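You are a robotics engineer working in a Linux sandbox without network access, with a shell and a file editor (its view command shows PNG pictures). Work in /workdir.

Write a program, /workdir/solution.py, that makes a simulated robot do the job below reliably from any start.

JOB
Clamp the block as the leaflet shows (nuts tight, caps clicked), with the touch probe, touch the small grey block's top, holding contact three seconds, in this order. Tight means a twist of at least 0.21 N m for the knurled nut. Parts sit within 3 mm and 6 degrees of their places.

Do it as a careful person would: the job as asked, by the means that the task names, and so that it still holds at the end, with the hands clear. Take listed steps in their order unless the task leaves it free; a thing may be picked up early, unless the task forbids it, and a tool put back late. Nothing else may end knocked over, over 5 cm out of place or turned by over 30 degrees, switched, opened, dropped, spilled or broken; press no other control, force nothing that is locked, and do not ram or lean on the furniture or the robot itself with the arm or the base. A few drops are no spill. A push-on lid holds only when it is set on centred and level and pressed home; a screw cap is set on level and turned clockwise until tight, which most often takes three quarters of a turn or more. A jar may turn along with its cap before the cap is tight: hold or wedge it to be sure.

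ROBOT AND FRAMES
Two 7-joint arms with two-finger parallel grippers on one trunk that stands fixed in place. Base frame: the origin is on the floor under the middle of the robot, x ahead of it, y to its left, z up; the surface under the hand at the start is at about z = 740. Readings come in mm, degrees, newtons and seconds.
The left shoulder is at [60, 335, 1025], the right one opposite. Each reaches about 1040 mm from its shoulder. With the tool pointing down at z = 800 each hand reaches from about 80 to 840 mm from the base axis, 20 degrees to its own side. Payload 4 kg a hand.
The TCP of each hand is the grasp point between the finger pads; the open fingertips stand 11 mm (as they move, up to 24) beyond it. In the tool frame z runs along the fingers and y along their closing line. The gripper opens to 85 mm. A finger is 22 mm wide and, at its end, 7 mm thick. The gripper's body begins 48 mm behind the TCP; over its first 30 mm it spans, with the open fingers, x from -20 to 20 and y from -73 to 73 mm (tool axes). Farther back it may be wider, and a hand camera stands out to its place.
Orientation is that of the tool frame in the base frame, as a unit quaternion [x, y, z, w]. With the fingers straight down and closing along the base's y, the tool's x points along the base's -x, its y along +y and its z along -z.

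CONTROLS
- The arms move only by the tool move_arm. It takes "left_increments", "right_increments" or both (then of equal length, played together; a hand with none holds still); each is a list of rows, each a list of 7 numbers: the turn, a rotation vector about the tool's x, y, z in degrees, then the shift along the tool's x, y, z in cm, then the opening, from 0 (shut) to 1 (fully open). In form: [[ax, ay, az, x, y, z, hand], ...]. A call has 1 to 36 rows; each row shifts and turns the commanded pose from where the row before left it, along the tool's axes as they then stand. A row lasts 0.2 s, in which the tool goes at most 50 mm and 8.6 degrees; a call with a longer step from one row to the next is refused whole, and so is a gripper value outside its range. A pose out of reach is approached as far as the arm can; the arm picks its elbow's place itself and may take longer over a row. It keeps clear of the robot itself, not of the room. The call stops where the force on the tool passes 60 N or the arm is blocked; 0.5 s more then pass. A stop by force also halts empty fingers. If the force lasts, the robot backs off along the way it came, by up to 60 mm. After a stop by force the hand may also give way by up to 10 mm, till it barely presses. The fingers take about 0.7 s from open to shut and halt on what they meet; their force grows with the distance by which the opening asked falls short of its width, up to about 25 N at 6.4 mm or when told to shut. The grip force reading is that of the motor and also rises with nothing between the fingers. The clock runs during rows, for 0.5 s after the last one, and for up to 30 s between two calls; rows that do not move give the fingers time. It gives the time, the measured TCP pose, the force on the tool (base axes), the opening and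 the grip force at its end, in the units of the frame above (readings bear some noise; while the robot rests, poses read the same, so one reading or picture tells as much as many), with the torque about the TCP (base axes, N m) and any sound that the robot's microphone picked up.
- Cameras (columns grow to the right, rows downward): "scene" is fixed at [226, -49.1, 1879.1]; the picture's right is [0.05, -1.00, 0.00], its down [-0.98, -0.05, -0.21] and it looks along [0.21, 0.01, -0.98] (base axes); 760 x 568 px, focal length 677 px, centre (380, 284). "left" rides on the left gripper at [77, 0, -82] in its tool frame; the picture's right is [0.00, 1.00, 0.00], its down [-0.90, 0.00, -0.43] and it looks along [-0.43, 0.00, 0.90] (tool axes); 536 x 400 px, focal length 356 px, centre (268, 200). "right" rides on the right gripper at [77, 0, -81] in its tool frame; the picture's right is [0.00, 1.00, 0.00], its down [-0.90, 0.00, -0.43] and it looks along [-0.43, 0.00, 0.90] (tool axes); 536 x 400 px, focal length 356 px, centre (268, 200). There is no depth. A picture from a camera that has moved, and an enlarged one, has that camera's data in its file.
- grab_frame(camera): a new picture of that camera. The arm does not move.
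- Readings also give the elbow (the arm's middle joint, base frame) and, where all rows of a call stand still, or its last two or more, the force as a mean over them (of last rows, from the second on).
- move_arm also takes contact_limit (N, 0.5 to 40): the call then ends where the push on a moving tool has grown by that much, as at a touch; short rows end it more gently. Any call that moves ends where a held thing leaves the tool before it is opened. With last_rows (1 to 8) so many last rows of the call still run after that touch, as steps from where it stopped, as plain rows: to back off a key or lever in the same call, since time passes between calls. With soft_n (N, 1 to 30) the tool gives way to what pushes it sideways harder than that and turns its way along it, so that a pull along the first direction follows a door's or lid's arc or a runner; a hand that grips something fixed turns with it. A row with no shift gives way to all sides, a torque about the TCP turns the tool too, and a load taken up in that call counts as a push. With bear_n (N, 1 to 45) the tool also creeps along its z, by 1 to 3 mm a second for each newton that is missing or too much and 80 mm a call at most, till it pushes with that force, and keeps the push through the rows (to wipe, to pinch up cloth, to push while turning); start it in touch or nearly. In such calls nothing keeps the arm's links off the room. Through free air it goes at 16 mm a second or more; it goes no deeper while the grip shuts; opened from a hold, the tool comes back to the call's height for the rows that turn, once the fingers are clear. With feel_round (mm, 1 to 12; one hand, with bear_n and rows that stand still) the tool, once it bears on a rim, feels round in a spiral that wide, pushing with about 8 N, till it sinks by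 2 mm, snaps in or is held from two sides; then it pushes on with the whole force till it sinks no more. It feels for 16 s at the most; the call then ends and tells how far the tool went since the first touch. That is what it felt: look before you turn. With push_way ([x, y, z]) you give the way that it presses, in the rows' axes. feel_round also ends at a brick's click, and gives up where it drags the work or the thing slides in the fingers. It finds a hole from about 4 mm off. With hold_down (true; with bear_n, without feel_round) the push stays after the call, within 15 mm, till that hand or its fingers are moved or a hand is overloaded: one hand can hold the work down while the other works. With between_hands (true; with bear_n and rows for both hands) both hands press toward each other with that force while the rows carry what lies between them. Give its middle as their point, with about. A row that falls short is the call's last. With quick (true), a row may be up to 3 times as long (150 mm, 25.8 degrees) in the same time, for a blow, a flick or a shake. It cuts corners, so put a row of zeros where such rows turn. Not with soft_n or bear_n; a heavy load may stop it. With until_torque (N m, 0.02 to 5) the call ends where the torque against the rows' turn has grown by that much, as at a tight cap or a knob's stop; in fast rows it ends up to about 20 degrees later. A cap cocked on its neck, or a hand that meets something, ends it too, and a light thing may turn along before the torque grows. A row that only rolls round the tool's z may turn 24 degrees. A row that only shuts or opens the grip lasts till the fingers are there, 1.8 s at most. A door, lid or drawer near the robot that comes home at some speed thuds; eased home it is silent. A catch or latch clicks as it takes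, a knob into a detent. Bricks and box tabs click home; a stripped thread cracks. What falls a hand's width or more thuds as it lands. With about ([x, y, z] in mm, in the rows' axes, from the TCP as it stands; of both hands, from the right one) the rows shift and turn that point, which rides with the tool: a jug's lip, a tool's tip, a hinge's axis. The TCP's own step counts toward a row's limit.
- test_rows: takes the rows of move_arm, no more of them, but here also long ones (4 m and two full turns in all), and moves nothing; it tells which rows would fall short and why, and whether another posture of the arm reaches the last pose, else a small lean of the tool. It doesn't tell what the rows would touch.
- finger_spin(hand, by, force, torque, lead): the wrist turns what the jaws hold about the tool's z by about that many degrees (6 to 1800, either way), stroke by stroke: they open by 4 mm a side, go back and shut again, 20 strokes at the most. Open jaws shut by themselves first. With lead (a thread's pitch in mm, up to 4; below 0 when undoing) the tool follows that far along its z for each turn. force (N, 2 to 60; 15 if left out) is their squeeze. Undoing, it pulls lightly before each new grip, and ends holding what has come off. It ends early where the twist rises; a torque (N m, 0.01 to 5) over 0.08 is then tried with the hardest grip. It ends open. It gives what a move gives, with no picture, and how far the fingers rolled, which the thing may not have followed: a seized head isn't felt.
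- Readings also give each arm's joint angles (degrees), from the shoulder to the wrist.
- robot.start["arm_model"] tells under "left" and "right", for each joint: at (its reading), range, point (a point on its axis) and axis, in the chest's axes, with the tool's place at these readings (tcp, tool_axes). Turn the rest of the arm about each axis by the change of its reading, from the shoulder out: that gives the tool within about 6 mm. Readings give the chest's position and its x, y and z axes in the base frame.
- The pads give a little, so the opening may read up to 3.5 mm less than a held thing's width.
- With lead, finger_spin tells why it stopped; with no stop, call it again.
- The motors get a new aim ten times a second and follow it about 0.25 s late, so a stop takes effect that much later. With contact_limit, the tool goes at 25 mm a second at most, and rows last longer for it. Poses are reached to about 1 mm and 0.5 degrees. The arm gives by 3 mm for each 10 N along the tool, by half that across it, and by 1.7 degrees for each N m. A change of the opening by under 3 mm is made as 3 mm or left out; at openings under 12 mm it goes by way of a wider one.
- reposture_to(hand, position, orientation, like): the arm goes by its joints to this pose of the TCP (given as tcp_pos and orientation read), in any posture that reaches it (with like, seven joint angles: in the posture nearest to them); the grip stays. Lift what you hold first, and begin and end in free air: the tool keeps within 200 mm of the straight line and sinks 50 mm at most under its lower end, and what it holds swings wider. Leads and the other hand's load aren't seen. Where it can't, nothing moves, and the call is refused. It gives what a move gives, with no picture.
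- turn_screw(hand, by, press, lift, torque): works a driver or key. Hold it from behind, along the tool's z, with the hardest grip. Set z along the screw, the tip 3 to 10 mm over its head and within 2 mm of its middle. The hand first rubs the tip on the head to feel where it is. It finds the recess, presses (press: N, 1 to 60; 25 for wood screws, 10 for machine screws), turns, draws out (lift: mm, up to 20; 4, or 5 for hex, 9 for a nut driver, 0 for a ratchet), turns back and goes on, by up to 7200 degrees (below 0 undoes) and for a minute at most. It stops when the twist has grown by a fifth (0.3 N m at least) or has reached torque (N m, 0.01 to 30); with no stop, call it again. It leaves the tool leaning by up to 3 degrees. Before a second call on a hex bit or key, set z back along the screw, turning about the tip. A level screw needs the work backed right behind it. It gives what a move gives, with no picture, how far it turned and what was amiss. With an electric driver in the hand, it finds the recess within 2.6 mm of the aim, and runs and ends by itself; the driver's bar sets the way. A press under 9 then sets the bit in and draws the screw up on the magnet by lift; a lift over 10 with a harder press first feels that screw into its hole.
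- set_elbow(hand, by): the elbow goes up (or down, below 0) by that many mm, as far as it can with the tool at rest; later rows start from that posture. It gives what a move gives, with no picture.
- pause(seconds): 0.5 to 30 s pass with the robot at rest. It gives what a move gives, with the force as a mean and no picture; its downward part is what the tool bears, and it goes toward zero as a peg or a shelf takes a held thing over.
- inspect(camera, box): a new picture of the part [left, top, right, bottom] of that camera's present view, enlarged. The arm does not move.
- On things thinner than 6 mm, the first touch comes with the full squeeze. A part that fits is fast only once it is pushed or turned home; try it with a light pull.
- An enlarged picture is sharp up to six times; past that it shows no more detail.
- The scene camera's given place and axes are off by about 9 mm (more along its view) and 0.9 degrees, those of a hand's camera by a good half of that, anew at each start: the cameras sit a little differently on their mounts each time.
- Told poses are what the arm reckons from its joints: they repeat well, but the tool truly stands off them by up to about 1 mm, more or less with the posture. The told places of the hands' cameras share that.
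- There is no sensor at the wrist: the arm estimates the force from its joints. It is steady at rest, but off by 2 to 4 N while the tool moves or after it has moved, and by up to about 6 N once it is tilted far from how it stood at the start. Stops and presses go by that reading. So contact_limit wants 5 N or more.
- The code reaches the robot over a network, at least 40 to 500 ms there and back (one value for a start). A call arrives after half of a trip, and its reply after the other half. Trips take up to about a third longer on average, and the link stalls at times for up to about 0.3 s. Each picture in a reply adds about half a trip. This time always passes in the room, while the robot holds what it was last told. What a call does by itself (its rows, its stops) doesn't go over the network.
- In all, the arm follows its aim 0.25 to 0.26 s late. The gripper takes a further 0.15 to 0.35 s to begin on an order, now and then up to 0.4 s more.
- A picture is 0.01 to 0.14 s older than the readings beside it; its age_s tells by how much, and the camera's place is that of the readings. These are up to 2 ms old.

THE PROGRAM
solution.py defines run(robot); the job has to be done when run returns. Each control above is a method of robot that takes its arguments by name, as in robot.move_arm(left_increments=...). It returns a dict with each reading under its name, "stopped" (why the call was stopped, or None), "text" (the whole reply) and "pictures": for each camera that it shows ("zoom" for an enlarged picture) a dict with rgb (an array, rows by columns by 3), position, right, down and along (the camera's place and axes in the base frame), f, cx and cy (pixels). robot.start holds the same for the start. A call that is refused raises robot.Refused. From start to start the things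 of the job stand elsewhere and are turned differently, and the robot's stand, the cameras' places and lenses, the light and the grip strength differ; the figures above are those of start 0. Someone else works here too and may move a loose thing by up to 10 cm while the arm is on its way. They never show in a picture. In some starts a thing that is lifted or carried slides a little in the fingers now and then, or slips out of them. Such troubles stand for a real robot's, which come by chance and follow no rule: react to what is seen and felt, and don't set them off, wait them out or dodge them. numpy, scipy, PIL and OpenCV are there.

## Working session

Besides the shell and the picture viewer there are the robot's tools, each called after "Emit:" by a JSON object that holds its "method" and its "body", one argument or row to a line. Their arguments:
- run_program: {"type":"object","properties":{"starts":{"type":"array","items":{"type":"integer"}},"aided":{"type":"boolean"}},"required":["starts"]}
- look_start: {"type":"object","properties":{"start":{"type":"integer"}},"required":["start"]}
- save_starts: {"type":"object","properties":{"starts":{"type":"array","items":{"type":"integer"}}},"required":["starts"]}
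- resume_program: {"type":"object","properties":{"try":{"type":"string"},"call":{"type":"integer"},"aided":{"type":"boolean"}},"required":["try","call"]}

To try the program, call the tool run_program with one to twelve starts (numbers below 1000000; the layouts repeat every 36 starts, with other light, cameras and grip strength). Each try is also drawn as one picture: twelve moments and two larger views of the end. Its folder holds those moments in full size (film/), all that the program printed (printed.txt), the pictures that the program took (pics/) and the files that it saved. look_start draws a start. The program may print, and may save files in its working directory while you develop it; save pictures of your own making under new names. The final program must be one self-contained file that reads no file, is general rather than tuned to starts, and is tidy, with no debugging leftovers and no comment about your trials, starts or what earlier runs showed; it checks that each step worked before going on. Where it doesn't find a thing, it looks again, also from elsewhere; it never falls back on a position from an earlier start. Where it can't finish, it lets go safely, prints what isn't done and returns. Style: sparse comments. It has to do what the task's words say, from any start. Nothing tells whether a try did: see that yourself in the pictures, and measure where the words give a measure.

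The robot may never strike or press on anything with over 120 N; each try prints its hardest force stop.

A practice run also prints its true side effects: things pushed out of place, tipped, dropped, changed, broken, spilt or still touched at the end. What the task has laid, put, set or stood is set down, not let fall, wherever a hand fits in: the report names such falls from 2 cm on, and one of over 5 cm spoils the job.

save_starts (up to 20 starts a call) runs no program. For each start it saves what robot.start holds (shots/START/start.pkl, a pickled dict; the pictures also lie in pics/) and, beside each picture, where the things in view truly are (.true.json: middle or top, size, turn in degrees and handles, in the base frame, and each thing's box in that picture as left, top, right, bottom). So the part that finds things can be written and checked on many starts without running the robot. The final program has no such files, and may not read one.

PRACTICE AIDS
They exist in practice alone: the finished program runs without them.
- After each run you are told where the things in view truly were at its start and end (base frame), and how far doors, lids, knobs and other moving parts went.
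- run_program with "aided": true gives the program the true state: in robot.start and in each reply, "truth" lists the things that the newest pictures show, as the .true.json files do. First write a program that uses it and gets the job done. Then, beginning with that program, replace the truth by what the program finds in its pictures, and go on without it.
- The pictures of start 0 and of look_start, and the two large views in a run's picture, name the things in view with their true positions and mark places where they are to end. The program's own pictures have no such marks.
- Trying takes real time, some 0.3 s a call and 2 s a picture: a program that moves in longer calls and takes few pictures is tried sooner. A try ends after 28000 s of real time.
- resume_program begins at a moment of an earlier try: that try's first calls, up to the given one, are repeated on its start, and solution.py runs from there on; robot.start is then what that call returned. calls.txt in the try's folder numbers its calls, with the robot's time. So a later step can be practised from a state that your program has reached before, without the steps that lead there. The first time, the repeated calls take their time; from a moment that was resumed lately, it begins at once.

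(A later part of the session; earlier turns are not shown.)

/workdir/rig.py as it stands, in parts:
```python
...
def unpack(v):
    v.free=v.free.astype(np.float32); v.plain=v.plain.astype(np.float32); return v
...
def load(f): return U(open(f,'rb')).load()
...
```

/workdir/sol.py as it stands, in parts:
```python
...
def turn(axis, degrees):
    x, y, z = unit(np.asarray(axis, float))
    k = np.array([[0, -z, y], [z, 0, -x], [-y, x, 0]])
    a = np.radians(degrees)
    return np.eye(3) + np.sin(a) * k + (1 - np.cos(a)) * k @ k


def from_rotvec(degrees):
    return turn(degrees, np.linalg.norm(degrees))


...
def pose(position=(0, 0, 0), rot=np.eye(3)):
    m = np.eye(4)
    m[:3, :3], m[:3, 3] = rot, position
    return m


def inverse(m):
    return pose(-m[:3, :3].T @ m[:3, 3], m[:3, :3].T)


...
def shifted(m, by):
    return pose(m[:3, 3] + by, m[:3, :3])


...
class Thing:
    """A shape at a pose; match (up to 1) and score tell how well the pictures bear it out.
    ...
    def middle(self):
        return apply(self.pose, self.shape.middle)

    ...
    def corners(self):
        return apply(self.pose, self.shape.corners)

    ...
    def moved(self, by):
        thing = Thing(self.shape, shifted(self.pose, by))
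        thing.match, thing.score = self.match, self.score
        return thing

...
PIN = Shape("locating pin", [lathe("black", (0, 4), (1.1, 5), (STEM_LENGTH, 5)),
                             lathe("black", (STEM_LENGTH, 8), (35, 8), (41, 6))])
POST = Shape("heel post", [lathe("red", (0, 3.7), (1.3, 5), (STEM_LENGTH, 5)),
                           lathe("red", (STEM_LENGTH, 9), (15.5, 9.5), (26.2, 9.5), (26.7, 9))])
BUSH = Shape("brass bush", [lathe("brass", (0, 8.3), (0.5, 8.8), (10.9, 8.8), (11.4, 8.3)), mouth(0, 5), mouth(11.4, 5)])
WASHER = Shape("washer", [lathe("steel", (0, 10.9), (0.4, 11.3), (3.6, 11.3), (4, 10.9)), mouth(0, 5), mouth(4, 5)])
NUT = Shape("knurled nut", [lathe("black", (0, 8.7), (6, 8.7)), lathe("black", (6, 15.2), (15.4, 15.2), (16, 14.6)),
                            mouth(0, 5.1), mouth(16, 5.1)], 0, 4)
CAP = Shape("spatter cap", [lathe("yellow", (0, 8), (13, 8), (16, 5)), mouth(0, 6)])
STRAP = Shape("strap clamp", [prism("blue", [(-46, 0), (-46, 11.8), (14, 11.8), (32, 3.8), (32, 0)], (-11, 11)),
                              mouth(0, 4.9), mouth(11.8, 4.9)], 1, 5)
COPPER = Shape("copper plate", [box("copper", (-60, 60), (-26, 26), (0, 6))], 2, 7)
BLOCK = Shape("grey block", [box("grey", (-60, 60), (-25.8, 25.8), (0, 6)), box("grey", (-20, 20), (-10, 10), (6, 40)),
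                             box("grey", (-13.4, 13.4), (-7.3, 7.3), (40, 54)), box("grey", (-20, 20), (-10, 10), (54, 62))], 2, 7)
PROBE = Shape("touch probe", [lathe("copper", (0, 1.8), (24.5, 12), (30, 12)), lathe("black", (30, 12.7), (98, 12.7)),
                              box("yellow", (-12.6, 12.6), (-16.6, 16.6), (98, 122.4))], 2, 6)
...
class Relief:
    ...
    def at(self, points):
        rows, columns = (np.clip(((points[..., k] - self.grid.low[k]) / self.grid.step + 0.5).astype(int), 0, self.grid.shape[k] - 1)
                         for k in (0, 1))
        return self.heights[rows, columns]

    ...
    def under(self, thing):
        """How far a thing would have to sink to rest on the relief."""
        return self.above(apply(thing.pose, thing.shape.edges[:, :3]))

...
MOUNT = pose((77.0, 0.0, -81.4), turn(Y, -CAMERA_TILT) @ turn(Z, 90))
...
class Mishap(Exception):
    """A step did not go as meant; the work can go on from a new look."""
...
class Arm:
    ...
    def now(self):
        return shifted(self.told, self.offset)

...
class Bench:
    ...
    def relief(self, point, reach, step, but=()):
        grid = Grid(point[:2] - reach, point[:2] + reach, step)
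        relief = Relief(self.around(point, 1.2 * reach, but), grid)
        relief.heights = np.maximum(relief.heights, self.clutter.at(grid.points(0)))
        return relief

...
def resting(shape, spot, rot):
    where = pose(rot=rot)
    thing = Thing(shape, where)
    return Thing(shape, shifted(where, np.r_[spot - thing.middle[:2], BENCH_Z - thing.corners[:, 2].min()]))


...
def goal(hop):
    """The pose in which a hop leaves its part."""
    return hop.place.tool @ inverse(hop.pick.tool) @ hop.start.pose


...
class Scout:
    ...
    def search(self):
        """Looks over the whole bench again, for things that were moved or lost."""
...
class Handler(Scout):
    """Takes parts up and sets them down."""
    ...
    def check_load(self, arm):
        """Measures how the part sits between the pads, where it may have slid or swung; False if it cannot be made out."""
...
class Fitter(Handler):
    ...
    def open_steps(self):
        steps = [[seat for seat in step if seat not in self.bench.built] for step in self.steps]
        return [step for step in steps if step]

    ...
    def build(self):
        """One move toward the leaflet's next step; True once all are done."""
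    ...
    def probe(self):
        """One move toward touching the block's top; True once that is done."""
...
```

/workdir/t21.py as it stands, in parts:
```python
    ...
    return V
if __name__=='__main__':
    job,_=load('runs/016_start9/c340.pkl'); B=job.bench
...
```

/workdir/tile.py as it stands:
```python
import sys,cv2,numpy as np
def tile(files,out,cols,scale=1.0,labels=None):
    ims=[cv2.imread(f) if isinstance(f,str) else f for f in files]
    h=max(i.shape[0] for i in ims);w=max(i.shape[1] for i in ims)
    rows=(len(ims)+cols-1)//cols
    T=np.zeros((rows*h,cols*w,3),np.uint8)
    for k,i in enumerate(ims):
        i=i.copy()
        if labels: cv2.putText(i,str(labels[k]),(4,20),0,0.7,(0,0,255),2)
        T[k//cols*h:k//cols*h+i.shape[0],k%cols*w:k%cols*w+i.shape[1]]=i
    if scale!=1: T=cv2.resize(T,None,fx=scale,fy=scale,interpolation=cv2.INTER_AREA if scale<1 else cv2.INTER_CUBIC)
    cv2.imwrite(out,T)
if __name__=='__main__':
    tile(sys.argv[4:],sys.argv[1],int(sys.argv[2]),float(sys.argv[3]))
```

```bash
cd /workdir && cat src/c_zrelief.py && sed -n 1,246p src/e_fit.py && ls runs/017_start44/*.pkl runs/017_start68/*.pkl | tr '\n' ' '
```

```text
class Relief:
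    """The height of the highest thing over each cell of a grid."""

    def __init__(self, things, grid):
        self.grid, self.heights = grid, np.full(grid.shape, BENCH_Z, np.float32)
        for thing in things:
            for piece in thing.shape.solids:
                self.add(piece, thing.pose)

    def add(self, piece, where):
        corners = apply(where, piece.corners)
        cells = self.grid.cell(corners)
        low = np.maximum(np.floor(cells.min(0)).astype(int), 0)
        high = np.minimum(np.ceil(cells.max(0)).astype(int) + 1, self.grid.shape)
        if np.any(high <= low):
            return
        inside = np.zeros(high - low, np.uint8)
        cv2.fillConvexPoly(inside, cv2.convexHull(np.round((cells - low)[:, ::-1] * 16).astype(np.int32)), 1, shift=4)
        x, y = (self.grid.low[k] + np.arange(low[k], high[k]) * self.grid.step for k in (0, 1))
        top = np.full(inside.shape, corners[:, 2].max())
        for a, b, c, d in piece.planes @ inverse(where):
            if c > 0.15:
                top = np.minimum(top, (-d - a * x[:, None] - b * y) / c)
        patch = self.heights[low[0]:high[0], low[1]:high[1]]
        np.maximum(patch, top, out=patch, where=inside > 0)

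    def drill(self, holes):
        for hole in holes:
            column, row = np.round(self.grid.cell(hole[:3, 3])[::-1] * 16).astype(int)
            cv2.circle(self.heights, (column, row), int(16 * HOLE_RADIUS / self.grid.step), BENCH_Z, -1, shift=4)
        return self

    def widened(self, by):
        """The relief with everything on it wider by so many mm; below 0, narrower."""
        other = Relief([], self.grid)
        other.heights = (cv2.dilate if by > 0 else cv2.erode)(self.heights, disc(abs(by) / self.grid.step + 0.3).astype(np.uint8))
        return other

    def at(self, points):
        rows, columns = (np.clip(((points[..., k] - self.grid.low[k]) / self.grid.step + 0.5).astype(int), 0, self.grid.shape[k] - 1)
                         for k in (0, 1))
        return self.heights[rows, columns]

    def above(self, points):
        """How far the lowest of the points is above the relief."""
        return (points[..., 2] - self.at(points)).min(-1)

    def under(self, thing):
        """How far a thing would have to sink to rest on the relief."""
        return self.above(apply(thing.pose, thing.shape.edges[:, :3]))


# ---------------------------------------------------------------- fitting shapes to pictures

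LOOSE = (20, 20, 20, 30, 30, 30)
LEVEL = (20, 20, 20, 0, 0, 30)
STANDING = (20, 20, 0.03, 0, 0, 30)


def edge_lines(view, where, edges):
    """Points, pixels, picture normals and lengths as seen, of edge samples."""
    points = apply(where, edges[:, :3])
    pixels = view.project(points)
    along = view.project(points + 0.1 * edges[:, 3:6] @ where[:3, :3].T) - pixels
    size = np.linalg.norm(along, axis=1) + 1e-9
    normals = along[:, ::-1] * [1, -1] / size[:, None]
    return points, pixels, normals, edges[:, 12] * size * 10 / view.scale(points)


def unhidden(points, view, others):
    clear = view.shows(view.project(points))
    if others and len(points):
        centre = points.mean(0)
        sight, spread = unit(centre - view.eye), np.linalg.norm(points - centre, axis=1).max()
        middles = np.array([other.middle for other in others]) - view.eye
        for other, off in zip(others, np.linalg.norm(np.cross(middles, sight), axis=1)):
            if off < other.shape.radius + spread:
                clear &= ~other.blocks(points - 0.7 * sight, view.eye)
    return clear


def edge_offsets(view, pixels, normals, reach, soft):
    """For each edge sample, how many pixels along its normal the picture's edge lies, and its strength."""
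    step = max(0.5, reach / 12)
    span = np.arange(-np.ceil(reach / step) - 3, np.ceil(reach / step) + 4) * step
    profile = view.sample(pixels[:, None] + normals[:, None] * span[:, None], view.contrast)
    slope = ndimage.gaussian_filter1d(profile, max(1.0, soft / step), axis=1, order=1)
    strength = np.linalg.norm(slope, axis=2) * max(step, soft)
    inner = strength[:, 1:-1]
    peaks = (inner >= strength[:, :-2]) & (inner > strength[:, 2:])
    worth = peaks * inner * np.exp(-(span[1:-1] / reach) ** 2)
    at, rows = worth.argmax(1) + 1, np.arange(len(pixels))
    before, top, after = strength[rows, at - 1], strength[rows, at], strength[rows, at + 1]
    shift = np.clip(0.5 * (before - after) / np.minimum(before - 2 * top + after, -1e-6), -0.5, 0.5)
    return span[at] + shift * step, top * peaks[rows, at - 1]


def refine(thing, views, others=(), reaches=(3, 2, 1.2, 0.7, 0.5), slack=LOOSE, axes=np.eye(3)):
    """The pose that lays the thing's edges on those of the pictures.

    slack tells how far its middle may go along the given axes and how far it may turn about them.
    """
    shape, where, moved = thing.shape, thing.pose, np.zeros(6)
    prior = 1 / np.maximum(slack, 1e-3) ** 2
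    views = [view.around(thing.middle, shape.radius + 8) for view in views]
    for reach in reaches:
        middle, rows = apply(where, shape.middle), []
        for view in views:
            edges = shape.seen_from(apply(inverse(where), view.eye))[0]
            points, pixels, normals, lengths = edge_lines(view, where, edges)
            scale = view.scale(middle)
            offsets, strength = edge_offsets(view, pixels, normals, max(2.0, reach * scale), view.softness)
            planes = np.c_[normals, np.sum(normals * (view.centre - pixels), 1) / view.f] @ view.pose[:3, :3].T
            error = 0.1 + 0.5 / scale
            weights = unhidden(points, view, others) * lengths * edges[:, 13] / shape.spacing / (1 + (0.03 / (strength + 1e-6)) ** 2)
            rows.append(np.c_[planes @ axes, np.radians(np.cross(points - middle, planes)) @ axes,
                              offsets / view.scale(points), weights / error ** 2,
                              np.full(len(points), max(0.4 * reach, 0.6 / scale))])
        rows = np.concatenate(rows)
        jacobian, offsets, weights, tolerance = rows[:, :6], *rows[:, 6:].T
        step = np.zeros(6)
        for widen in (2, 1.4, 1, 1):
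            trust = weights / (1 + ((offsets - jacobian @ step) / (widen * tolerance)) ** 2) ** 2 / 4
            step = np.linalg.solve(jacobian.T * trust @ jacobian + np.diag(prior),
                                   jacobian.T @ (trust * offsets) - prior * moved)
        moved += step
        where = pose(middle + axes @ step[:3], from_rotvec(axes @ step[3:])) @ shifted(where, -middle)
    return Thing(shape, where)


class Witness:
    """One picture's evidence for a shape near a point, with edges blurred for a search in steps of that many mm.

    Of a shaded thing, as between the fingers, the lightness tells nothing.
    """

    WAYS = np.array([[np.cos(a), np.sin(a)] for a in np.arange(8) * np.pi / 4], np.float32)

    def __init__(self, view, shape, point, reach, step=0.0, shaded=False):
        self.shape, self.rough = shape, step > 0
        self.view = view = view.around(point, shape.radius + reach, 2.4 / step if step else min(2.0, 90 / shape.radius))
        ways = view.edge_ways(max(0.7, 0.7 * step * view.scale(point)))
        edges = (np.tensordot(self.WAYS, ways, 1) - np.float32(0.3)) * view.free
        colours = [SHADED.get(colour, colour) for colour in shape.colours] if shaded else shape.colours
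        layers = np.concatenate([edges, [view.evidence(colour) for colour in colours], [view.free]])
        self.margin = int(2 * reach * view.scale(point)) + 2
        self.layers = np.pad(layers, [(0, 0)] + [(2 * self.margin,) * 2] * 2)

    def template(self, where, others=()):
        """The layers, places and weights of the shape's samples, with the shape at where."""
        view, shape = self.view, self.shape
        sight = unit(view.eye - apply(where, shape.middle)) @ where[:3, :3]
        edges, faces = (shape.seen_along(tuple(np.round(sight * 8))) if self.rough
                        else shape.seen_from(apply(inverse(where), view.eye)))
        if others:
            edges, faces = (rows[unhidden(apply(where, rows[:, :3]), view, others)] for rows in (edges, faces))
        _, pixels, normals, lengths = edge_lines(view, where, edges)
        ways = np.round(np.arctan2(normals[:, 1], normals[:, 0]) * 8 / np.pi) % 8
        areas = np.maximum(faces[:, 3:6] @ sight, 0) * 2.5 * shape.spacing ** 2 / shape.radius
        pixels = np.concatenate([pixels, view.project(apply(where, faces[:, :3]))])
        pixels = np.round(np.clip(pixels, -self.margin, view.size + self.margin - 1)) + 2 * self.margin
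        return (np.concatenate([ways, 8 + faces[:, 6]]).astype(int), (pixels @ [1, self.layers.shape[2]]).astype(int),
                np.concatenate([lengths * edges[:, 13], areas]).astype(np.float32))

    def shifts(self, point, moves):
        """The unlike shifts in the layers that some moves from point make, and which of them each move makes."""
        shifts = np.round(np.clip(self.view.project(point + moves) - self.view.project(point), -self.margin, self.margin))
        return np.unique((shifts @ [1, self.layers.shape[2]]).astype(int), return_inverse=True)

    def weigh(self, where, shifts, same):
        """The evidence, in mm of edge, for the shape at where after each move."""
        layers, places, weights = self.template(where)
        return (self.layers.take(layers * self.layers[0].size + places + shifts[:, None]) @ weights)[same]

    def verdict(self, where, others):
        """The evidence for the shape at where, and the most there could be."""
        layers, places, weights = self.template(where, others)
        return (self.layers.take(layers * self.layers[0].size + places) @ weights,
                self.layers[-1].take(places) @ (weights * np.where(layers < 8, 0.7, 1)))


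def best_views(views, point, radius, count):
    """The views that show most of the place round point, from ways as different as can be."""
    rim = point + radius * np.r_[circle(8), [[0, 0, 0]] * 4]
    worth = {view: view.shows(view.project(rim)).mean() * min(view.scale(point), 2) ** 0.5 for view in views}
    chosen = []
    while len(chosen) < count and worth and max(worth.values()) > 0.1:
        chosen.append(max(worth, key=worth.get))
        del worth[chosen[-1]]
        for view in worth:
            worth[view] *= min(1, 0.3 + angle(view.eye - point, chosen[-1].eye - point) / 30)
    return chosen


def judge(thing, witnesses, others=()):
    score, most = np.sum([witness.verdict(thing.pose, others) for witness in witnesses], 0)
    thing.match, thing.score = score / (most + thing.shape.radius), score / len(witnesses)
    return thing


def scan(shape, views, point, rotations, spread, step, allowed=None):
    """For each rotation the best of the allowed places for the shape's middle near point, the likeliest first."""
    witnesses = [Witness(view, shape, point, max(spread) + 2, step) for view in views]
    moves = np.stack(np.meshgrid(*[np.arange(-(r // step), r // step + 1) * step for r in spread]), -1).reshape(-1, 3)
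    moves = moves[allowed(point + moves)] if allowed else moves
    shifts = [witness.shifts(point, moves) for witness in witnesses]
    found = []
    for rot in rotations if len(moves) else []:
        where = pose(point - rot @ shape.middle, rot)
        score = sum(witness.weigh(where, *shift) for witness, shift in zip(witnesses, shifts)) / len(views)
        found.append(Thing(shape, shifted(where, moves[score.argmax()])))
        found[-1].score = score.max()
    return likeliest(found)


def likeliest(things):
    return sorted(things, key=lambda thing: -thing.score)


def unlike(things, count, degrees, distance=np.inf):
    """The first so many things that differ from each other by that turn or that distance."""
    kept = []
    for thing in things:
        if len(kept) < count and all(turned(thing.shape, thing.pose, other.pose) > degrees
                                     or np.linalg.norm(thing.middle - other.middle) > distance for other in kept):
            kept.append(thing)
    return kept


def levelled(thing):
    """The thing turned about its middle so that its z is plumb."""
    up = Z if thing.tilt < 90 else -Z
    return Thing(thing.shape, pose(thing.middle, swing(thing.pose[:3, 2], up)) @ shifted(thing.pose, -thing.middle))


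def polish(guesses, views, tries, ground, others=(), reach=4.0):
    """The best of some unlike guesses once they are refined; a thing is likelier to stand level and to rest on the ground."""
    shape, fits = guesses[0].shape, []
    witnesses = [Witness(view, shape, guesses[0].middle, 16) for view in views]
    parts = [witness.view for witness in witnesses]
    reaches = np.array([1, 0.7, 0.5, 0.35, 0.25]) * reach

    def enter(thing, bonus):
        judge(thing, witnesses, others)
        credit = bonus - 0.04 * np.clip(abs(ground.under(thing)) - 1.5, 0, 8)
        thing.score += credit * abs(thing.score)
        thing.match += credit * abs(thing.match)
        fits.append(thing)
    for guess in unlike(guesses, tries, 32):
        if abs(guess.pose[2, 2]) > 0.85:
            level = refine(levelled(guess), parts, others, reaches[:3], LEVEL)
            drop = ground.under(level)
            if abs(drop) < 9:
                enter(refine(Thing(shape, shifted(level.pose, -drop * Z)), parts, others, reaches[1:], STANDING), 0.08)
            if abs(drop) > 2:
                enter(level, 0.04)
        if abs(guess.pose[2, 2]) < 0.999 or shape.turns:
            enter(refine(guess, parts, others, reaches), 0.0)
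    best = likeliest(fits)[0]
    return best.moved(-ground.under(best) * Z) if -2 < ground.under(best) < 0 else best


def turned(shape, one, other):
    """The angle between two poses of a shape, its symmetries aside."""
    if shape.turns == 0:
        between = angle(one[:3, 2], other[:3, 2])
        return min(between, 180 - between) if shape in (BUSH, WASHER) else between
    return min(apart(one @ pose(rot=turn(Z, 360 * k / shape.turns)), other)[1] for k in range(shape.turns))


@lru_cache(maxsize=None)
def attitudes(shape):
    """Rotations from which a fit finds any way that the shape may lie."""
    if shape is PROBE:
        return [turn(Z, yaw) @ turn(Y, 90 + pitch) @ turn(Z, roll)
                for yaw in range(0, 360, 12) for pitch in (0, -15, 15) for roll in (0, 90)]
    if shape.turns:
        leans = [np.eye(3)] + [turn(axis, 13 * way) for axis in (X, Y) for way in (-1, 1)] * (shape in (BLOCK, STRAP))
        return [turn(Z, yaw) @ lean for yaw in range(0, 360 // shape.turns, 10) for lean in leans]
    rings = [(0, 1), (25, 8), (48, 14), (72, 20), (90, 24), (110, 16), (132, 12), (155, 8), (180, 1)]
    rings = rings[:5] if shape in (BUSH, WASHER) else rings
    return [turn(Z, 360 * k / count) @ turn(Y, tilt) for tilt, count in rings for k in range(count)]


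@lru_cache(maxsize=None)
def tumbles(shape):
    """Rotations near to any way that a large part may have fallen."""
    tilts = np.arange(0, 91 if shape is COPPER else 181, 18)
    rolls = np.arange(0, 360 / shape.turns, 60 if shape is PROBE else 18)
    return [turn(Z, yaw) @ turn(Y, tilt) @ turn(Z, roll - yaw) for tilt in tilts for roll in rolls
            for yaw in np.linspace(0, 360, max(1, round(20 * np.sin(np.radians(tilt)))), endpoint=False)]


def wobbles(rot, degrees):
    """A rotation, and that rotation turned either way about each axis."""
    return [from_rotvec(np.array(by)) @ rot for by in itertools.product((0, -degrees, degrees), repeat=3)]
runs/017_start44/c130.pkl runs/017_start44/c150.pkl runs/017_start44/c170.pkl runs/017_start44/c191.pkl runs/017_start44/c212.pkl runs/017_start44/c247.pkl runs/017_start44/c267.pkl runs/017_start44/c287.pkl runs/017_start44/c309.pkl runs/017_start44/c344.pkl runs/017_start44/c365.pkl runs/017_start44/c387.pkl runs/017_start44/c408.pkl runs/017_start44/c449.pkl runs/017_start44/c475.pkl runs/017_start44/c515.pkl runs/017_start44/c537.pkl runs/017_start44/c560.pkl runs/017_start44/c603.pkl runs/017_start44/c74.pkl runs/017_start68/c106.pkl runs/017_start68/c126.pkl runs/017_start68/c147.pkl runs/017_start68/c168.pkl runs/017_start68/c188.pkl runs/017_start68/c208.pkl runs/017_start68/c229.pkl runs/017_start68/c249.pkl runs/017_start68/c271.pkl runs/017_start68/c297.pkl runs/017_start68/c318.pkl runs/017_start68/c344.pkl runs/017_start68/c365.pkl runs/017_start68/c385.pkl runs/017_start68/c410.pkl runs/017_start68/c470.pkl runs/017_start68/c491.pkl runs/017_start68/c512.pkl runs/017_start68/c560.pkl runs/017_start68/c86.pkl 
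```

```bash
cd /workdir && cat > t31.py <<'EOF'
"""kinematic Monte Carlo of the planner: a part lies anywhere"""
from rig import *
import glob,rig
seed=int(sys.argv[1]); N=int(sys.argv[2]); only=sys.argv[3:]
sol.note=lambda *a,**k:None
WAYS={PIN:[turn(Y,90)],POST:[turn(Y,90),turn(Y,180),turn(Y,73)],BUSH:[np.eye(3),turn(Y,90)],WASHER:[np.eye(3)],
 NUT:[np.eye(3),turn(Y,180),turn(Y,90),turn(Y,43)],CAP:[np.eye(3),turn(Y,90),turn(Y,90),turn(Y,180)],
 STRAP:[np.eye(3),turn(X,90),turn(X,180)],BLOCK:[np.eye(3),turn(X,105.8)],COPPER:[np.eye(3)],PROBE:[turn(Y,88)]}
class Sim(Fitter):
    def move(s,hop):
        s.log.append(repr(hop)+('' if hop.grip.firm else ' PINCH')); s.bench.parts.remove(hop.start); s.bench.parts.append(Thing(hop.start.shape,goal(hop))); s.busy=hop.arm
    def pick(s,hop): s.log.append(repr(hop)); s.bench.parts.remove(hop.start); s.done=True; raise Mishap('done')
    def examine(s,*a): pass
def case(k):
    rng=np.random.default_rng(k)
    shapes=[s for s in WAYS if not only or any(o in s.name for o in only)]
    shape=shapes[k%len(shapes)]
    run=rng.choice(['017_start44','017_start47','017_start50','017_start54','017_start67','017_start68','016_start2','016_start7','016_start13'])
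    cs=sorted(glob.glob(f'runs/{run}/c*.pkl'),key=lambda f:int(f.split('/c')[-1][:-4]))
    order=[PIN]*4+[BUSH]*2+[COPPER,BLOCK]+[POST]*2+[STRAP]*2+[WASHER]*2+[NUT]*2+[CAP]*2+[PROBE]
    job,_=load(cs[rng.choice([i for i,s in enumerate(order) if s is shape])]); job.__class__=Sim; job.log=[]; job.done=False; B=job.bench
    ps=[p for p in B.parts if p.shape is shape]
    if not ps or (shape is not PROBE and job.open_steps()[0][0].shape is not shape): return None
    B.parts=[p for p in B.parts if p.shape is not shape or p is not ps[0]]
    for p in ps[1:]: p.__class__=Other
    for _ in range(300):
        u=rng.random(); at=ps[0].middle[:2]*u+B.plate[:2,3]*(1-u)+rng.normal(0,55,2)
        rot=turn(Z,rng.random()*360)@WAYS[shape][rng.integers(len(WAYS[shape]))]
        t=resting(shape,at,rot); rel=B.relief(t.middle,260,1.0); t=t.moved(-rel.under(t)*Z)
        if rng.random()<0.6:
            d=turn(Z,rng.random()*360)@X
            for i in range(200):
                n=t.moved(d*0.7); un=rel.under(n)
                if un<-0.3: break
                t=n.moved(-un*Z) if un>3 else n
        if abs(rel.under(t))>0.3: continue
        low=t.corners[:,2].min(); foot=t.corners[t.corners[:,2]<low+0.6]
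        if np.ptp(np.r_[rel.at(foot),low])<1 and low<759 and t.middle[0]>B.front+20 and t.middle[0]<B.plate[0,3]+170: break
    else: return None
    B.parts.append(t); return job,t,run
class Other(Thing): pass
def attempt(job,t):
    shape=t.shape
    job.loose=lambda sh:[p for p in job.bench.parts if p.shape is sh and not isinstance(p,Other)]
    try:
        for i in range(7):
            job.probe() if shape is PROBE else job.build()
        return 'LOOP'
    except Mishap as m: return 'ok' if job.done else 'FAIL '+str(m)
if __name__=='__main__':
  for k in range(seed,seed+N):
    c=case(k)
    if not c: continue
    job,t,run=c; t0=time.process_time(); r=attempt(job,t)
    print(k,r,len(job.log),'%.0fs'%(time.process_time()-t0),t,(t.middle-job.bench.plate[:3,3]).round(),run,'PINCH'*any('PINCH' in l for l in job.log),flush=True)
    if r!='ok' or len(job.log)>3:
        for l in job.log: print('      ',l)
EOF
(timeout 560 python3 t31.py 0 150 > v/mc0.txt 2>&1 &) ; timeout 560 python3 t31.py 1000 150 > v/mc1.txt 2>&1; sleep 2; cat v/mc0.txt v/mc1.txt | grep -v '^ ' | awk '{print $2,$3}' | sort | uniq -c; grep -h -v ' ok ' v/mc0.txt v/mc1.txt | cut -c1-220 | head -70
```

```text
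      2 'Bench' object
      2 (most recent
      1 ok 2
Traceback (most recent call last):
  File "/workdir/t31.py", line 52, in <module>
    c=case(k)
  File "/workdir/t31.py", line 38, in case
    if np.ptp(np.r_[rel.at(foot),low])<1 and low<759 and t.middle[0]>B.front+20 and t.middle[0]<B.plate[0,3]+170: break
                                                                     ^^^^^^^
AttributeError: 'Bench' object has no attribute 'front'
Traceback (most recent call last):
  File "/workdir/t31.py", line 52, in <module>
    c=case(k)
  File "/workdir/t31.py", line 38, in case
    if np.ptp(np.r_[rel.at(foot),low])<1 and low<759 and t.middle[0]>B.front+20 and t.middle[0]<B.plate[0,3]+170: break
                                                                     ^^^^^^^
AttributeError: 'Bench' object has no attribute 'front'
```

```bash
cd /workdir && sed -i "s/,'016_start2','016_start7','016_start13'//" t31.py && (timeout 560 python3 t31.py 0 150 > v/mc0.txt 2>&1 &) ; cd /workdir; timeout 560 python3 t31.py 1000 150 > v/mc1.txt 2>&1; sleep 2; cat v/mc0.txt v/mc1.txt | grep -v '^ ' | awk '{print $2,$3}' | sort | uniq -c; grep -h -v ' ok ' v/mc0.txt v/mc1.txt | cut -c1-220 | head -70
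```

```text
      4 FAIL copper
      3 FAIL grey
      1 FAIL strap
      2 FAIL touch
      1 FAIL washer:
     82 ok 1
     47 ok 2
     30 ok 3
      1 ok 4
      2 ok 5
       10.5 right grip 0 c0.0 <block [728.7, -206.0, 770.6] t0 h92 m0.35> (c0.5 yaw92 tilt0 open31 rise0.0) -> <block [441.0, -180.2, 771.0] t0 h0 m1.00> (c0.0 yaw0 tilt0 open31 rise0.0)
       15.6 right grip 90 c0.0 <probe [706.5, -161.1, 768.7] t76 h65 m0.51> (c0.5 yaw65 tilt13 open37 rise0.0) -> <probe [411.0, 59.8, 752.7] t90 h45 m1.00> (c0.0 yaw45 tilt0 open37 rise0.0)
       11.1 left grip 14 c0.0 <nut [718.1, 39.4, 766.1] t0 h84 m0.75> (c0.4 yaw-29 tilt15 open42 rise0.0) -> <nut [491.0, -15.2, 748.0] t0 h0 m1.00> (c0.8 yaw-90 tilt14 open42 rise0.0)
       38.8 left grip 75 c1.8 <pin [636.7, 39.3, 766.0] t90 h-78 m1.00> (c4.6 yaw-78 tilt14 open23 rise0.0) -> <pin [401.0, 174.8, 748.0] t90 h45 m1.00> (c1.1 yaw45 tilt14 open27 rise0.0)
       21.3 left grip 45 c2.4 <pin [401.0, 174.8, 748.0] t90 h44 m1.00> (c4.7 yaw44 tilt44 open27 rise0.6) -> <pin [681.0, 14.6, 763.5] t0 h0 m1.00> (c4.2 yaw44 tilt45 open27 rise0.0)
43 FAIL washer: no grip fits 0 8s <washer [565.0, -60.2, 742.1] t0 h0 m1.00> [ -30. -141.  -16.] 017_start54 
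78 FAIL copper plate: no grip fits 1 7s <plate [467.1, -50.2, 743.0] t0 h-89 m1.00> [-128. -179.  -15.] 017_start67 
       10.4 left grip 0 c0.2 <nut [425.0, -35.5, 748.0] t0 h0 m1.00> (c0.1 yaw0 tilt0 open42 rise0.0) -> <nut [360.0, -45.5, 748.0] t0 h0 m1.00> (c0.0 yaw-45 tilt0 open42 rise0.0)
1006 FAIL strap clamp: no grip fits 1 15s <clamp [491.0, 111.1, 751.0] t90 h-82 m1.00> [-104.   30.   -7.] 017_start54 
       15.2 left grip 0 c2.6 <cap [477.2, 99.9, 748.1] t0 h-67 m0.61> (c2.3 yaw14 tilt0 open23 rise0.0) -> <cap [425.2, -34.5, 748.0] t0 h0 m1.00> (c0.3 yaw-45 tilt0 open27 rise0.0)
1017 FAIL grey block: no grip fits 0 2s <block [762.0, -93.8, 758.1] t105 h77 m1.00> [ 168. -124.    0.] 017_start68 
1028 FAIL copper plate: no grip fits 0 1s <plate [580.0, 50.1, 761.0] t0 h-140 m1.00> [-15. -31.   3.] 017_start54 
1029 FAIL touch probe: no grip fits 0 3s <probe [691.8, -180.6, 753.7] t88 h40 m1.00> [  97. -262.   -4.] 017_start54 
       10.0 left grip 0 c0.0 <nut [583.8, 135.9, 766.1] t0 h82 m0.76> (c0.0 yaw-14 tilt0 open42 rise0.0) -> <nut [399.3, -25.0, 748.0] t0 h0 m1.00> (c0.0 yaw-45 tilt0 open42 rise0.0)
       23.0 right grip 90 c9.1 <pin [592.0, -65.4, 748.0] t90 h156 m1.00> (c3.0 yaw70 tilt0 open49 rise0.0) -> <pin [349.3, 135.0, 748.0] t90 h156 m1.00> (c0.9 yaw70 tilt0 open53 rise0.0) PINCH
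       33.7 right grip 59 c0.9 <pin [349.3, 135.0, 748.0] t90 h156 m1.00> (c4.1 yaw156 tilt29 open27 rise0.4) -> <pin [349.3, 135.0, 760.5] t0 h0 m1.00> (c8.0 yaw150 tilt59 open27 rise0.0)
       12.7 left grip 0 c0.0 <pin [349.3, 135.0, 760.5] t0 h30 m1.00> (c0.7 yaw-30 tilt0 open27 rise0.0) -> <pin [579.2, 115.1, 763.5] t0 h0 m1.00> (c0.0 yaw-30 tilt0 open27 rise0.0)
1057 FAIL grey block: no grip fits 0 2s <block [737.9, -92.8, 758.1] t105 h60 m1.00> [ 144. -123.    0.] 017_start68 
1058 FAIL copper plate: no grip fits 0 1s <plate [609.1, 8.8, 761.0] t0 h-169 m1.00> [ 15. -21.   3.] 017_start68 
1068 FAIL copper plate: no grip fits 1 7s <plate [770.4, 30.9, 743.0] t0 h91 m1.00> [124.  51. -15.] 017_start44 
       14.0 right grip 29 c0.0 <post [807.2, -20.1, 753.4] t0 h-172 m0.81> (c2.5 yaw164 tilt30 open30 rise0.0) -> <post [476.0, -110.2, 753.4] t0 h0 m1.00> (c1.4 yaw29 tilt29 open30 rise0.0)
1069 FAIL touch probe: no grip fits 0 4s <probe [714.9, -503.9, 753.7] t88 h-106 m1.00> [ 120. -585.   -4.] 017_start54 
       10.5 right grip 0 c0.0 <block [728.7, -206.0, 770.6] t0 h92 m0.35> (c0.5 yaw92 tilt0 open31 rise0.0) -> <block [441.0, -180.2, 771.0] t0 h0 m1.00> (c0.0 yaw0 tilt0 open31 rise0.0)
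       15.6 right grip 90 c0.0 <probe [706.5, -161.1, 768.7] t76 h65 m0.51> (c0.5 yaw65 tilt13 open37 rise0.0) -> <probe [411.0, 59.8, 752.7] t90 h45 m1.00> (c0.0 yaw45 tilt0 open37 rise0.0)
       11.1 left grip 14 c0.0 <nut [718.1, 39.4, 766.1] t0 h84 m0.75> (c0.4 yaw-29 tilt15 open42 rise0.0) -> <nut [491.0, -15.2, 748.0] t0 h0 m1.00> (c0.8 yaw-90 tilt14 open42 rise0.0)
       36.6 left grip 105 c1.9 <pin [812.9, 88.5, 748.0] t90 h-21 m1.00> (c1.5 yaw-21 tilt14 open27 rise0.0) -> <pin [401.0, 174.8, 748.0] t90 h-135 m1.00> (c1.7 yaw-135 tilt14 open27 rise0.0)
       21.5 left grip 45 c2.4 <pin [401.0, 174.8, 748.0] t90 h-135 m1.00> (c4.9 yaw-135 tilt45 open27 rise0.6) -> <pin [681.0, 14.6, 763.5] t0 h0 m1.00> (c4.2 yaw44 tilt45 open27 rise0.0)
1077 FAIL grey block: no grip fits 0 2s <block [733.2, -316.0, 758.1] t105 h-42 m1.00> [ 138. -445.    0.] 017_start67 
```

```bash
cd /workdir && grep -h ' load ' runs/017_start44/log.txt | cut -c1-150 | head -30; sed -n 1,201p src/c_view.py | grep -n "def \|self.told\|self.pose" 
```

```text
84 176/396/39 load 0.58 0.59 [ 0.52 -0.22  0.05] [7.87 0.29 2.11] 25.9 [n006]
105 212/470/42 load 0.53 0.55 [ 0.03 -0.16  0.24] [-0.    0.21 -0.  ] 30.1 [n009]
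120 236/519/44 load 0.37 0.37 [-0.05 -0.02  0.13] [ 0.01 -0.28  0.  ] 16.0 [n011]
140 263/577/45 load 0.38 0.37 [0.15 0.11 0.09] [ 0.04 -0.26  0.01] 16.0 [n014]
160 291/635/46 load 0.57 0.54 [-0.08  0.2   0.17] [-0.01 -0.49  0.  ] 15.7 [n017]
181 321/695/47 load 0.56 0.55 [-0.03 -0.21  0.01] [ 0.03 -0.35  0.  ] 15.7 [n020]
202 351/756/49 load 0.61 0.62 [ 1.05  0.14 -0.26] [-0.   -0.19  0.  ] 17.6 [n023]
221 384/830/53 load 0.75 0.74 [ 0.29  0.01 -0.51] [ 0.   -0.15  0.  ] 17.3 [n026]
237 410/868/54 load 0.64 0.66 [-0.24 -0.14 -0.27] [-0.   -0.14 -0.  ] 17.3 [n028]
257 439/903/55 load 0.68 0.68 [-0.33 -0.09  0.02] [ 0.01 -0.52  0.04] 52.0 [n031]
277 467/938/56 load 0.44 0.44 [-0.23 -0.27 -0.02] [ 0.07 -0.01 -0.09] 20.0 [n034]
299 507/994/64 load 0.69 0.68 [0.32 0.09 0.16] [ 0.01 -0.02  0.01] 18.9 [n037]
319 544/1047/71 load 0.55 0.59 [ 0.41 -0.1   0.12] [ 0.02 -0.24 -0.02] 18.9 [n040]
334 566/1071/72 load 0.59 0.58 [-0.04 -0.09 -0.11] [-0.03 -0.21 -0.  ] 18.9 [n042]
355 602/1112/74 load 0.66 0.64 [-0.24  0.08  0.17] [-0.01 -0.01  0.07] 22.1 [n045]
377 643/1165/75 load 0.45 0.68 [0.24 0.13 2.1 ] [0.02 2.45 0.05] 22.1 [n048]
398 676/1210/77 load 0.63 0.63 [ 0.35  0.24 -0.2 ] [ 0.02 -0.49  0.  ] 21.6 [n051]
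417 703/1250/81 load 0.45 0.47 [-0.88  0.02 -0.39] [ 0.   -0.14 -0.  ] 21.6 [n054]
439 739/1294/84 load 0.63 0.64 [ 0.74 -0.42 -0.24] [-0.   -0.39  0.  ] 22.7 [n057]
460 771/1332/85 load 0.69 0.69 [-0.17 -0.02  0.54] [ 0.    0.33 -0.  ] 29.1 [n060]
484 991/1598/88 load 0.56 0.55 [-0.27  0.08  0.29] [-0.    0.24 -0.  ] 28.8 [n063]
500 1018/1633/89 load 0.73 0.74 [ 0.04 -0.18  0.19] [-0.    0.13  0.  ] 28.8 [n065]
526 1240/1901/91 load 0.62 0.63 [ 0.24 -0.13  0.28] [ 0.01 -0.07  0.  ] 16.0 [n068]
550 1279/1945/92 load 0.67 0.68 [-0.08 -0.14  0.11] [-0.   -0.15 -0.  ] 15.7 [n071]
573 1318/1981/93 load -0.02 0.19 [-5.64 -0.    4.9 ] [-2.91 -0.05  2.9 ] 25.9 [n074]
592 1345/2020/94 load -0.07 0.19 [12.23 -0.02 14.42] [ 5.23 15.51 -6.88] 25.9 [n076]
9:def ramp(values, low, high):
13:def mat_tone(rgb):
28:    def __init__(self, picture, fix=np.eye(4), shift=np.zeros(3), mat=None):
32:        self.told = pose(picture["position"], u @ vt)
42:    def correct(self, fix, shift=np.zeros(3)):
43:        self.pose = shifted(self.told @ fix, shift)
44:        self.eye = self.pose[:3, 3]
46:    def resampled(self, factor, corner, size):
49:        right, down, along = self.pose[:3, :3].T
57:    def without(self, things):
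63:    def halved(self):
66:    def around(self, point, radius, scale=np.inf):
74:    def project(self, points):
75:        local = (np.asarray(points, float) - self.eye) @ self.pose[:3, :3]
78:    def ray(self, pixels):
80:        return np.concatenate([flat, np.ones_like(flat[..., :1])], -1) @ self.pose[:3, :3].T
82:    def at_height(self, pixels, z):
86:    def behind(self, x):
90:    def scale(self, points):
91:        return self.f / np.maximum((points - self.eye) @ self.pose[:3, 2], 1.0)
93:    def sample(self, pixels, image):
100:    def shows(self, pixels):
103:    def level(self, image, grid, z):
107:        return cv2.warpPerspective(image, lens @ self.pose[:3, :3].T @ axes, grid.shape[::-1],
110:    def outline(self, things, grow=0):
122:    def light(self):
126:    def contrast(self):
131:    def edge_ways(self, blur):
139:    def tones(self):
147:    def likeness(self, colour):
170:    def evidence(self, colour):
175:def strike(views, things, grow=1):
180:def disc(radius):
189:    def __init__(self, low, high, step):
193:    def points(self, z):
197:    def cell(self, xy):
200:    def place(self, cell):
```

```bash
cd /workdir && cat > t32.py <<'EOF'
from rig import *
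import glob,re
out=[]
def nt(*a,show=None): out.append((a,show))
sol.note=nt
class A:
    def look(s,*a): return s.view
for run in sys.argv[1:]:
  for l in open(f'runs/{run}/log.txt'):
    if ' load ' not in l: continue
    n=re.search(r'\[n(\d+)\]',l).group(1); vs=re.findall(r'\[([-\d\. e]+)\]',l); off,rv=(np.array(v.split(),float) for v in vs[:2])
    views,things,pt,tag=load(f'runs/{run}/n/{n}.pkl'); v=unpack(views[0]); best=things[0]
    a=A(); a.view=v; a.now=v.told@inverse(MOUNT); a.now[:3,3]+=(v.pose[:3,3]-v.told[:3,3]); a.gap=float(l.split()[-2]); ax=a.now[:3,:3]
    held=pose(pt,from_rotvec(ax@rv).T)@shifted(best.pose,-best.middle)
    a.load=Thing(best.shape,inverse(a.now)@held); t=time.process_time()
    try: r=Handler.check_load(None,a)
    except Mishap as m: r=str(m)
    o=out[-1][0]
    flag=np.linalg.norm(o[3]-off)>0.6 or np.linalg.norm(o[4]-rv)>1.5 or r is not True
    if flag: print(run,n,best.shape.name,'old',l.split()[3:5],off,rv,'new',o[1],o[2],o[3],o[4],r,'%.1fs'%(time.process_time()-t),flush=True)
EOF
(python3 t32.py 017_start40 017_start42 017_start44 017_start47 017_start50 > v/o1.txt 2>&1 &) ; python3 t32.py 017_start54 017_start55 017_start61 017_start67 017_start68; sleep 8; cat v/o1.txt
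```

```text
017_start54 040 grey block old ['0.05', '0.07'] [ 0.22 -0.01  0.53] [ 0.   -6.97 -0.01] new 0.05 0.08 [ 6.75 -0.04 -6.68] [  0.01 -16.8   -0.02] False 0.7s
017_start54 077 touch probe old ['0.52', '0.49'] [-1.27 -0.11 -0.05] [ 2.09 -0.12  1.18] new 0.51 0.58 [-3.08 -0.05  1.01] [-26.38   3.15 -14.29] True 0.8s
017_start54 079 touch probe old ['0.59', '0.61'] [-0.03  0.03 -0.03] [6.6  0.15 3.78] new 0.6 0.56 [-0.1  -0.   -0.06] [-60.58   0.16 -35.08] True 0.6s
017_start55 039 heel post old ['0.52', '0.53'] [ 0.42 -0.18  0.01] [-0.    0.16 -0.  ] new 0.52 0.61 [-5.38  0.07 11.96] [0.01 7.99 0.01] True 0.5s
017_start55 046 strap clamp old ['-0.17', '-0.11'] [-5.84 -0.09 16.09] [  0.   -16.05  -0.  ] new -0.17 -0.12 [-0.1  -0.01  6.99] [ -0.   -17.83  -0.  ] False 0.5s
017_start55 055 washer old ['0.7', '0.7'] [ 0.18 -0.15 -0.27] [-0.   -0.37 -0.  ] new 0.7 0.69 [-9.4  -0.02 12.4 ] [  0.  -16.7   0. ] washer: has swung in the fingers 0.5s
017_start61 023 touch probe old ['0.55', '0.54'] [-0.36  0.06 -0.16] [ 2.72 -0.18  0.04] new 0.57 0.58 [-0.33  0.06 -0.12] [-10.    -0.11   0.03] True 0.6s
017_start61 037 copper plate old ['0.56', '0.66'] [-0.52  0.09  0.28] [-0.    2.44 -0.02] new 0.56 0.64 [-0.75 -0.03  0.26] [ 0.02  0.81 -0.01] True 0.4s
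017_start61 050 heel post old ['0.56', '0.56'] [0.53 0.27 0.08] [-0.02 -0.21  0.02] new 0.56 0.57 [-6.78  0.03 13.73] [-0.02  8.5   0.02] True 0.6s
017_start61 053 strap clamp old ['0.51', '0.7'] [-0.52  0.4   2.11] [0.01 3.13 0.06] new 0.51 0.55 [-0.28  0.33  0.01] [0.   0.05 0.09] True 0.7s
017_start61 058 strap clamp old ['-0.26', '-0.19'] [0.09 0.01 3.61] [ 0.   15.71 -0.  ] new -0.26 -0.07 [-10.84  -0.     0.68] [ 0.01 17.19 -0.01] False 0.4s
017_start61 130 strap clamp old ['0.4', '0.66'] [-0.45  0.37  1.78] [ 0.02  2.9  -0.03] new 0.4 0.57 [-5.43  0.05  8.5 ] [ 0.01 -1.91 -0.04] True 0.6s
017_start67 044 strap clamp old ['0.55', '0.72'] [ 0.09 -0.1   1.69] [ 0.01  5.18 -0.04] new 0.55 0.53 [ 0.08 -0.08 -0.09] [-0.   -0.16 -0.02] True 0.6s
017_start67 065 touch probe old ['0.56', '0.55'] [-0.04  0.2  -0.03] [ 2.76 -0.06  2.74] new 0.56 0.46 [-0.05  0.2  -0.02] [-49.39   0.08 -49.61] True 0.7s
017_start67 067 touch probe old ['0.46', '0.49'] [ 0.07  0.14 -0.06] [7.08 0.04 7.1 ] new 0.49 0.46 [ 0.09  0.11 -0.06] [-63.51   0.06 -63.76] True 0.5s
017_start68 049 washer old ['0.54', '0.55'] [ 0.4  -0.03 -0.09] [-0.  -0.2  0. ] new 0.54 0.55 [-8.32 -0.14 10.47] [  0.   -18.25   0.  ] washer: has swung in the fingers 0.4s
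017_start68 055 knurled nut old ['0.45', '0.45'] [0.24 0.02 0.28] [ 0.  -0.3 -0. ] new 0.45 0.56 [-4.47 -0.1   6.6 ] [0.01 8.86 0.01] True 0.5s
017_start68 058 knurled nut old ['0.52', '0.59'] [-0.01 -0.01 -0.04] [-0.    0.04  0.  ] new 0.52 0.65 [-9.44  0.01 14.13] [ 0.    1.75 -0.  ] True 0.5s
017_start68 069 touch probe old ['0.24', '0.25'] [-0.18 -0.1  -0.07] [-8.55 -0.    4.87] new 0.26 0.35 [-1.91 -0.09  0.92] [ 8.62  0.44 -5.07] True 0.5s
017_start68 071 touch probe old ['0.22', '0.23'] [-0.02 -0.06 -0.09] [-7.21  0.36  4.12] new 0.25 0.31 [-1.83 -0.02  1.34] [ 8.63  0.56 -5.05] True 0.5s
017_start40 056 washer old ['0.64', '0.65'] [ 0.35  0.1  -0.31] [ 0.   -0.38 -0.  ] new 0.64 0.65 [-9.62  0.21 12.37] [ -0.   -18.46   0.  ] washer: has swung in the fingers 0.4s
017_start42 008 knurled nut old ['0.55', '0.66'] [-0.45 -0.27  4.39] [-0.   0.6  0. ] new 0.55 0.6 [-6.37  0.04 11.25] [ 0.   -9.88  0.  ] True 0.6s
017_start42 026 locating pin old ['-0.03', '0.24'] [-19.88  -0.03  11.93] [ 0.   -1.44  0.01] new -0.03 0.39 [-2.14 -0.05 12.61] [-0.   -1.54 -0.  ] True 0.4s
017_start42 027 locating pin old ['-0.03', '0.22'] [-19.84  -0.21  12.03] [ 0.01 -0.9   0.01] new -0.03 0.46 [ 0.15 -0.03  9.36] [ 0.01 -0.81  0.02] True 0.5s
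017_start42 031 locating pin old ['-0.1', '-0.05'] [ 0.17 -0.09  4.75] [ 0.    0.01 -0.01] new -0.1 0.05 [-9.75  0.    4.76] [0.   8.14 0.  ] False 0.6s
017_start44 006 touch probe old ['0.58', '0.59'] [ 0.52 -0.22  0.05] [7.87 0.29 2.11] new 0.58 0.59 [ 0.51 -0.21  0.03] [-164.29    0.08  -43.73] True 0.9s
017_start44 011 locating pin old ['0.37', '0.37'] [-0.05 -0.02  0.13] [ 0.01 -0.28  0.  ] new 0.37 0.39 [-9.05 -0.02 14.67] [-0.01 23.45 -0.01] locating pin: has swung in the fingers 0.4s
017_start44 014 locating pin old ['0.38', '0.37'] [0.15 0.11 0.09] [ 0.04 -0.26  0.01] new 0.38 0.38 [-8.92  0.1  15.1 ] [ 0.   25.5  -0.01] locating pin: has swung in the fingers 0.5s
017_start44 048 strap clamp old ['0.45', '0.68'] [0.24 0.13 2.1 ] [0.02 2.45 0.05] new 0.45 0.65 [-2.08 -0.07  5.79] [-0.01  0.67 -0.07] True 0.6s
017_start44 074 touch probe old ['-0.02', '0.19'] [-5.64 -0.    4.9 ] [-2.91 -0.05  2.9 ] new 0.08 0.1 [6.08 0.05 6.58] [ 111.13    1.45 -128.69] False 0.7s
017_start44 076 touch probe old ['-0.07', '0.19'] [12.23 -0.02 14.42] [ 5.23 15.51 -6.88] new -0.04 -0.05 [ 0.55 -0.02  0.07] [ 120.72   -0.11 -119.7 ] False 0.8s
017_start47 081 knurled nut old ['0.66', '0.71'] [-0.2  -0.49 -0.04] [-0.02 -0.14 -0.01] new 0.66 0.74 [-2.56 -0.27  0.46] [ -0.01 -17.15  -0.01] knurled nut: has swung in the fingers 0.5s
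017_start47 095 touch probe old ['0.35', '0.34'] [-0.4   0.04 -0.06] [ 3.52 -0.48 -2.07] new 0.36 0.41 [-0.99  0.03 -0.14] [147.09   0.18 -85.23] True 0.6s
017_start47 097 touch probe old ['0.33', '0.31'] [-0.52  0.02  0.01] [-6.47  0.22  3.68] new 0.32 0.33 [-0.35  0.03  0.01] [147.96  -0.11 -83.73] True 0.6s
017_start47 100 touch probe old ['0.51', '0.52'] [-0.34 -0.27 -0.02] [-10.64  -0.14  -0.11] new 0.53 0.54 [-0.44 -0.27 -0.04] [-60.    -0.45  -0.47] True 0.7s
017_start50 045 heel post old ['0.6', '0.6'] [ 0.15 -0.02 -0.06] [-0.    0.08 -0.01] new 0.6 0.69 [-7.73 -0.1  14.72] [ 0.   9.2 -0. ] True 0.5s
017_start50 048 strap clamp old ['0.5', '0.46'] [0.35 0.12 0.1 ] [ 0.01 -0.08  0.03] new 0.5 0.66 [-1.62 -0.06  3.48] [-0.   -6.18 -0.02] True 0.7s
017_start50 049 strap clamp old ['0.49', '0.46'] [ 0.41 -0.06  0.1 ] [-0.   -0.03 -0.05] new 0.49 0.67 [-1.67  0.01  3.68] [-0.   -4.99 -0.03] True 0.5s
017_start50 055 washer old ['0.67', '0.68'] [ 0.42  0.17 -0.12] [-0.   -0.34 -0.  ] new 0.67 0.66 [-10.09   0.    12.49] [  0.   -11.41  -0.  ] True 0.6s
017_start50 058 washer old ['0.56', '0.57'] [ 0.33  0.26 -0.13] [ 0.01 -0.25 -0.  ] new 0.56 0.56 [-10.44   0.04  12.44] [-0.   -9.13 -0.  ] True 0.5s
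017_start50 073 touch probe old ['0.37', '0.34'] [-0.62  0.01 -0.07] [ 4.49  0.01 -2.6 ] new 0.33 0.36 [-0.36  0.03 -0.1 ] [ 17.32  -0.18 -10.  ] True 0.7s
017_start50 075 touch probe old ['0.31', '0.3'] [-0.64  0.02  0.01] [ 3.62 -0.39 -2.07] new 0.28 0.3 [-0.42  0.   -0.1 ] [-0.   -0.32 -0.01] True 0.6s
```

```bash
cd /workdir && grep -n "def check_load" -A22 bak/src_0100/l_hands.py | cut -c1-200; cat mk.py; python3 mk.py 017_start50 45 48 55; cp v/a.png v/a1.png; python3 mk.py 017_start42 8 26 27; cp v/a.png v/a2.png;  python3 mk.py 017_start47 81; cp v/a.png v/a3.png; python3 mk.py 017_start44 74 76;  python3 -c "
from PIL import Image
ims=[Image.open(f'v/{n}.png') for n in ('a1','a2','a3','a')]
print([i.size for i in ims])"
```

```text
55:    def check_load(self, arm):
56-        """Measures how the part sits between the pads, where it may have slid; False if it cannot be made out."""
57-        shape, axes = arm.load.shape, arm.now[:3, :3]
58-        held = Thing(shape, arm.now @ arm.load.pose)
59-        view = arm.look(held.middle, shape.radius + 14)
60-        witness = Witness(view, shape, held.middle, 25, shaded=True)
61-        if shape is PROBE:
62-            held = refine(held, [view], reaches=(5, 4, 3, 2), slack=(0, 0, 0, 0, 0, 15), axes=held.pose[:3, :3])
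63-        seen = judge(refine(held, [view], slack=(1.5, 0.4, 0.7, 0.3, 1.0, 0.3), axes=axes), [witness])
64-        rough = Witness(view, shape, held.middle, 25, 1.5, shaded=True)
65-        slides = np.arange(2, 24, 1.0)[:, None] * -Z
66-        guesses = [pose(held.middle + slide, turn(axes[:, 1], lean)) @ shifted(held.pose, -held.middle)
67-                   for slide in [0 * Z, *slides] for lean in ((0, -8, 8, -16, 16) if shape.turns else (0,))]
68-        slid = Thing(shape, max(guesses, key=lambda where: rough.verdict(where, ())[0]))
69-        slid = judge(refine(slid, [view], slack=(1.0, 0.4, 4, 0.3, 3.0, 0.3), axes=axes), [witness])
70-        best = slid if slid.score > seen.score + 0.15 * abs(seen.score) else seen
71-        load = Thing(shape, inverse(arm.now) @ best.pose)
72-        note("load", round(seen.match, 2), round(slid.match, 2), load.middle - arm.load.middle, to_rotvec(load.pose[:3, :3] @ arm.load.pose[:3, :3].T), arm.gap, show=([view], [best], held.middle, h
73-        if best.match > 0.25:
74-            arm.load = load
75-        return best.match > 0.25
76-
77-    def let_go(self, arm, opening):
import sys,cv2,numpy as np
run=sys.argv[1]; ims=[]
for n in sys.argv[2:]:
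    n,_,k=n.partition(':'); a=cv2.imread(f'/workdir/runs/{run}/n/{int(n):03d}.jpg')
    for j in (map(int,k) if k else range(3)):
        t=a[:300,300*j:300*j+300]
        if t.size and t.max()>10:
            t=t.copy(); cv2.putText(t,n,(4,16),0,.6,(0,0,255),2); ims.append(np.pad(t,((0,300-t.shape[0]),(0,300-t.shape[1]),(0,0))))
while len(ims)%4 and len(ims)>4: ims.append(ims[0]*0)
cv2.imwrite('/workdir/v/a.png',np.vstack([np.hstack(ims[i:i+4]) for i in range(0,len(ims),4)]))
[(900, 300), (900, 300), (300, 300), (600, 300)]
```

```bash
cd /workdir && python3 -c "
import cv2,numpy as np
a=[cv2.imread(f'v/{n}.png') for n in ('a1','a2','a3','a')]
cv2.imwrite('v/a.png',np.vstack([a[0],a[1],np.hstack([a[2],a[3]])]))"
```

```text
(no output)
```

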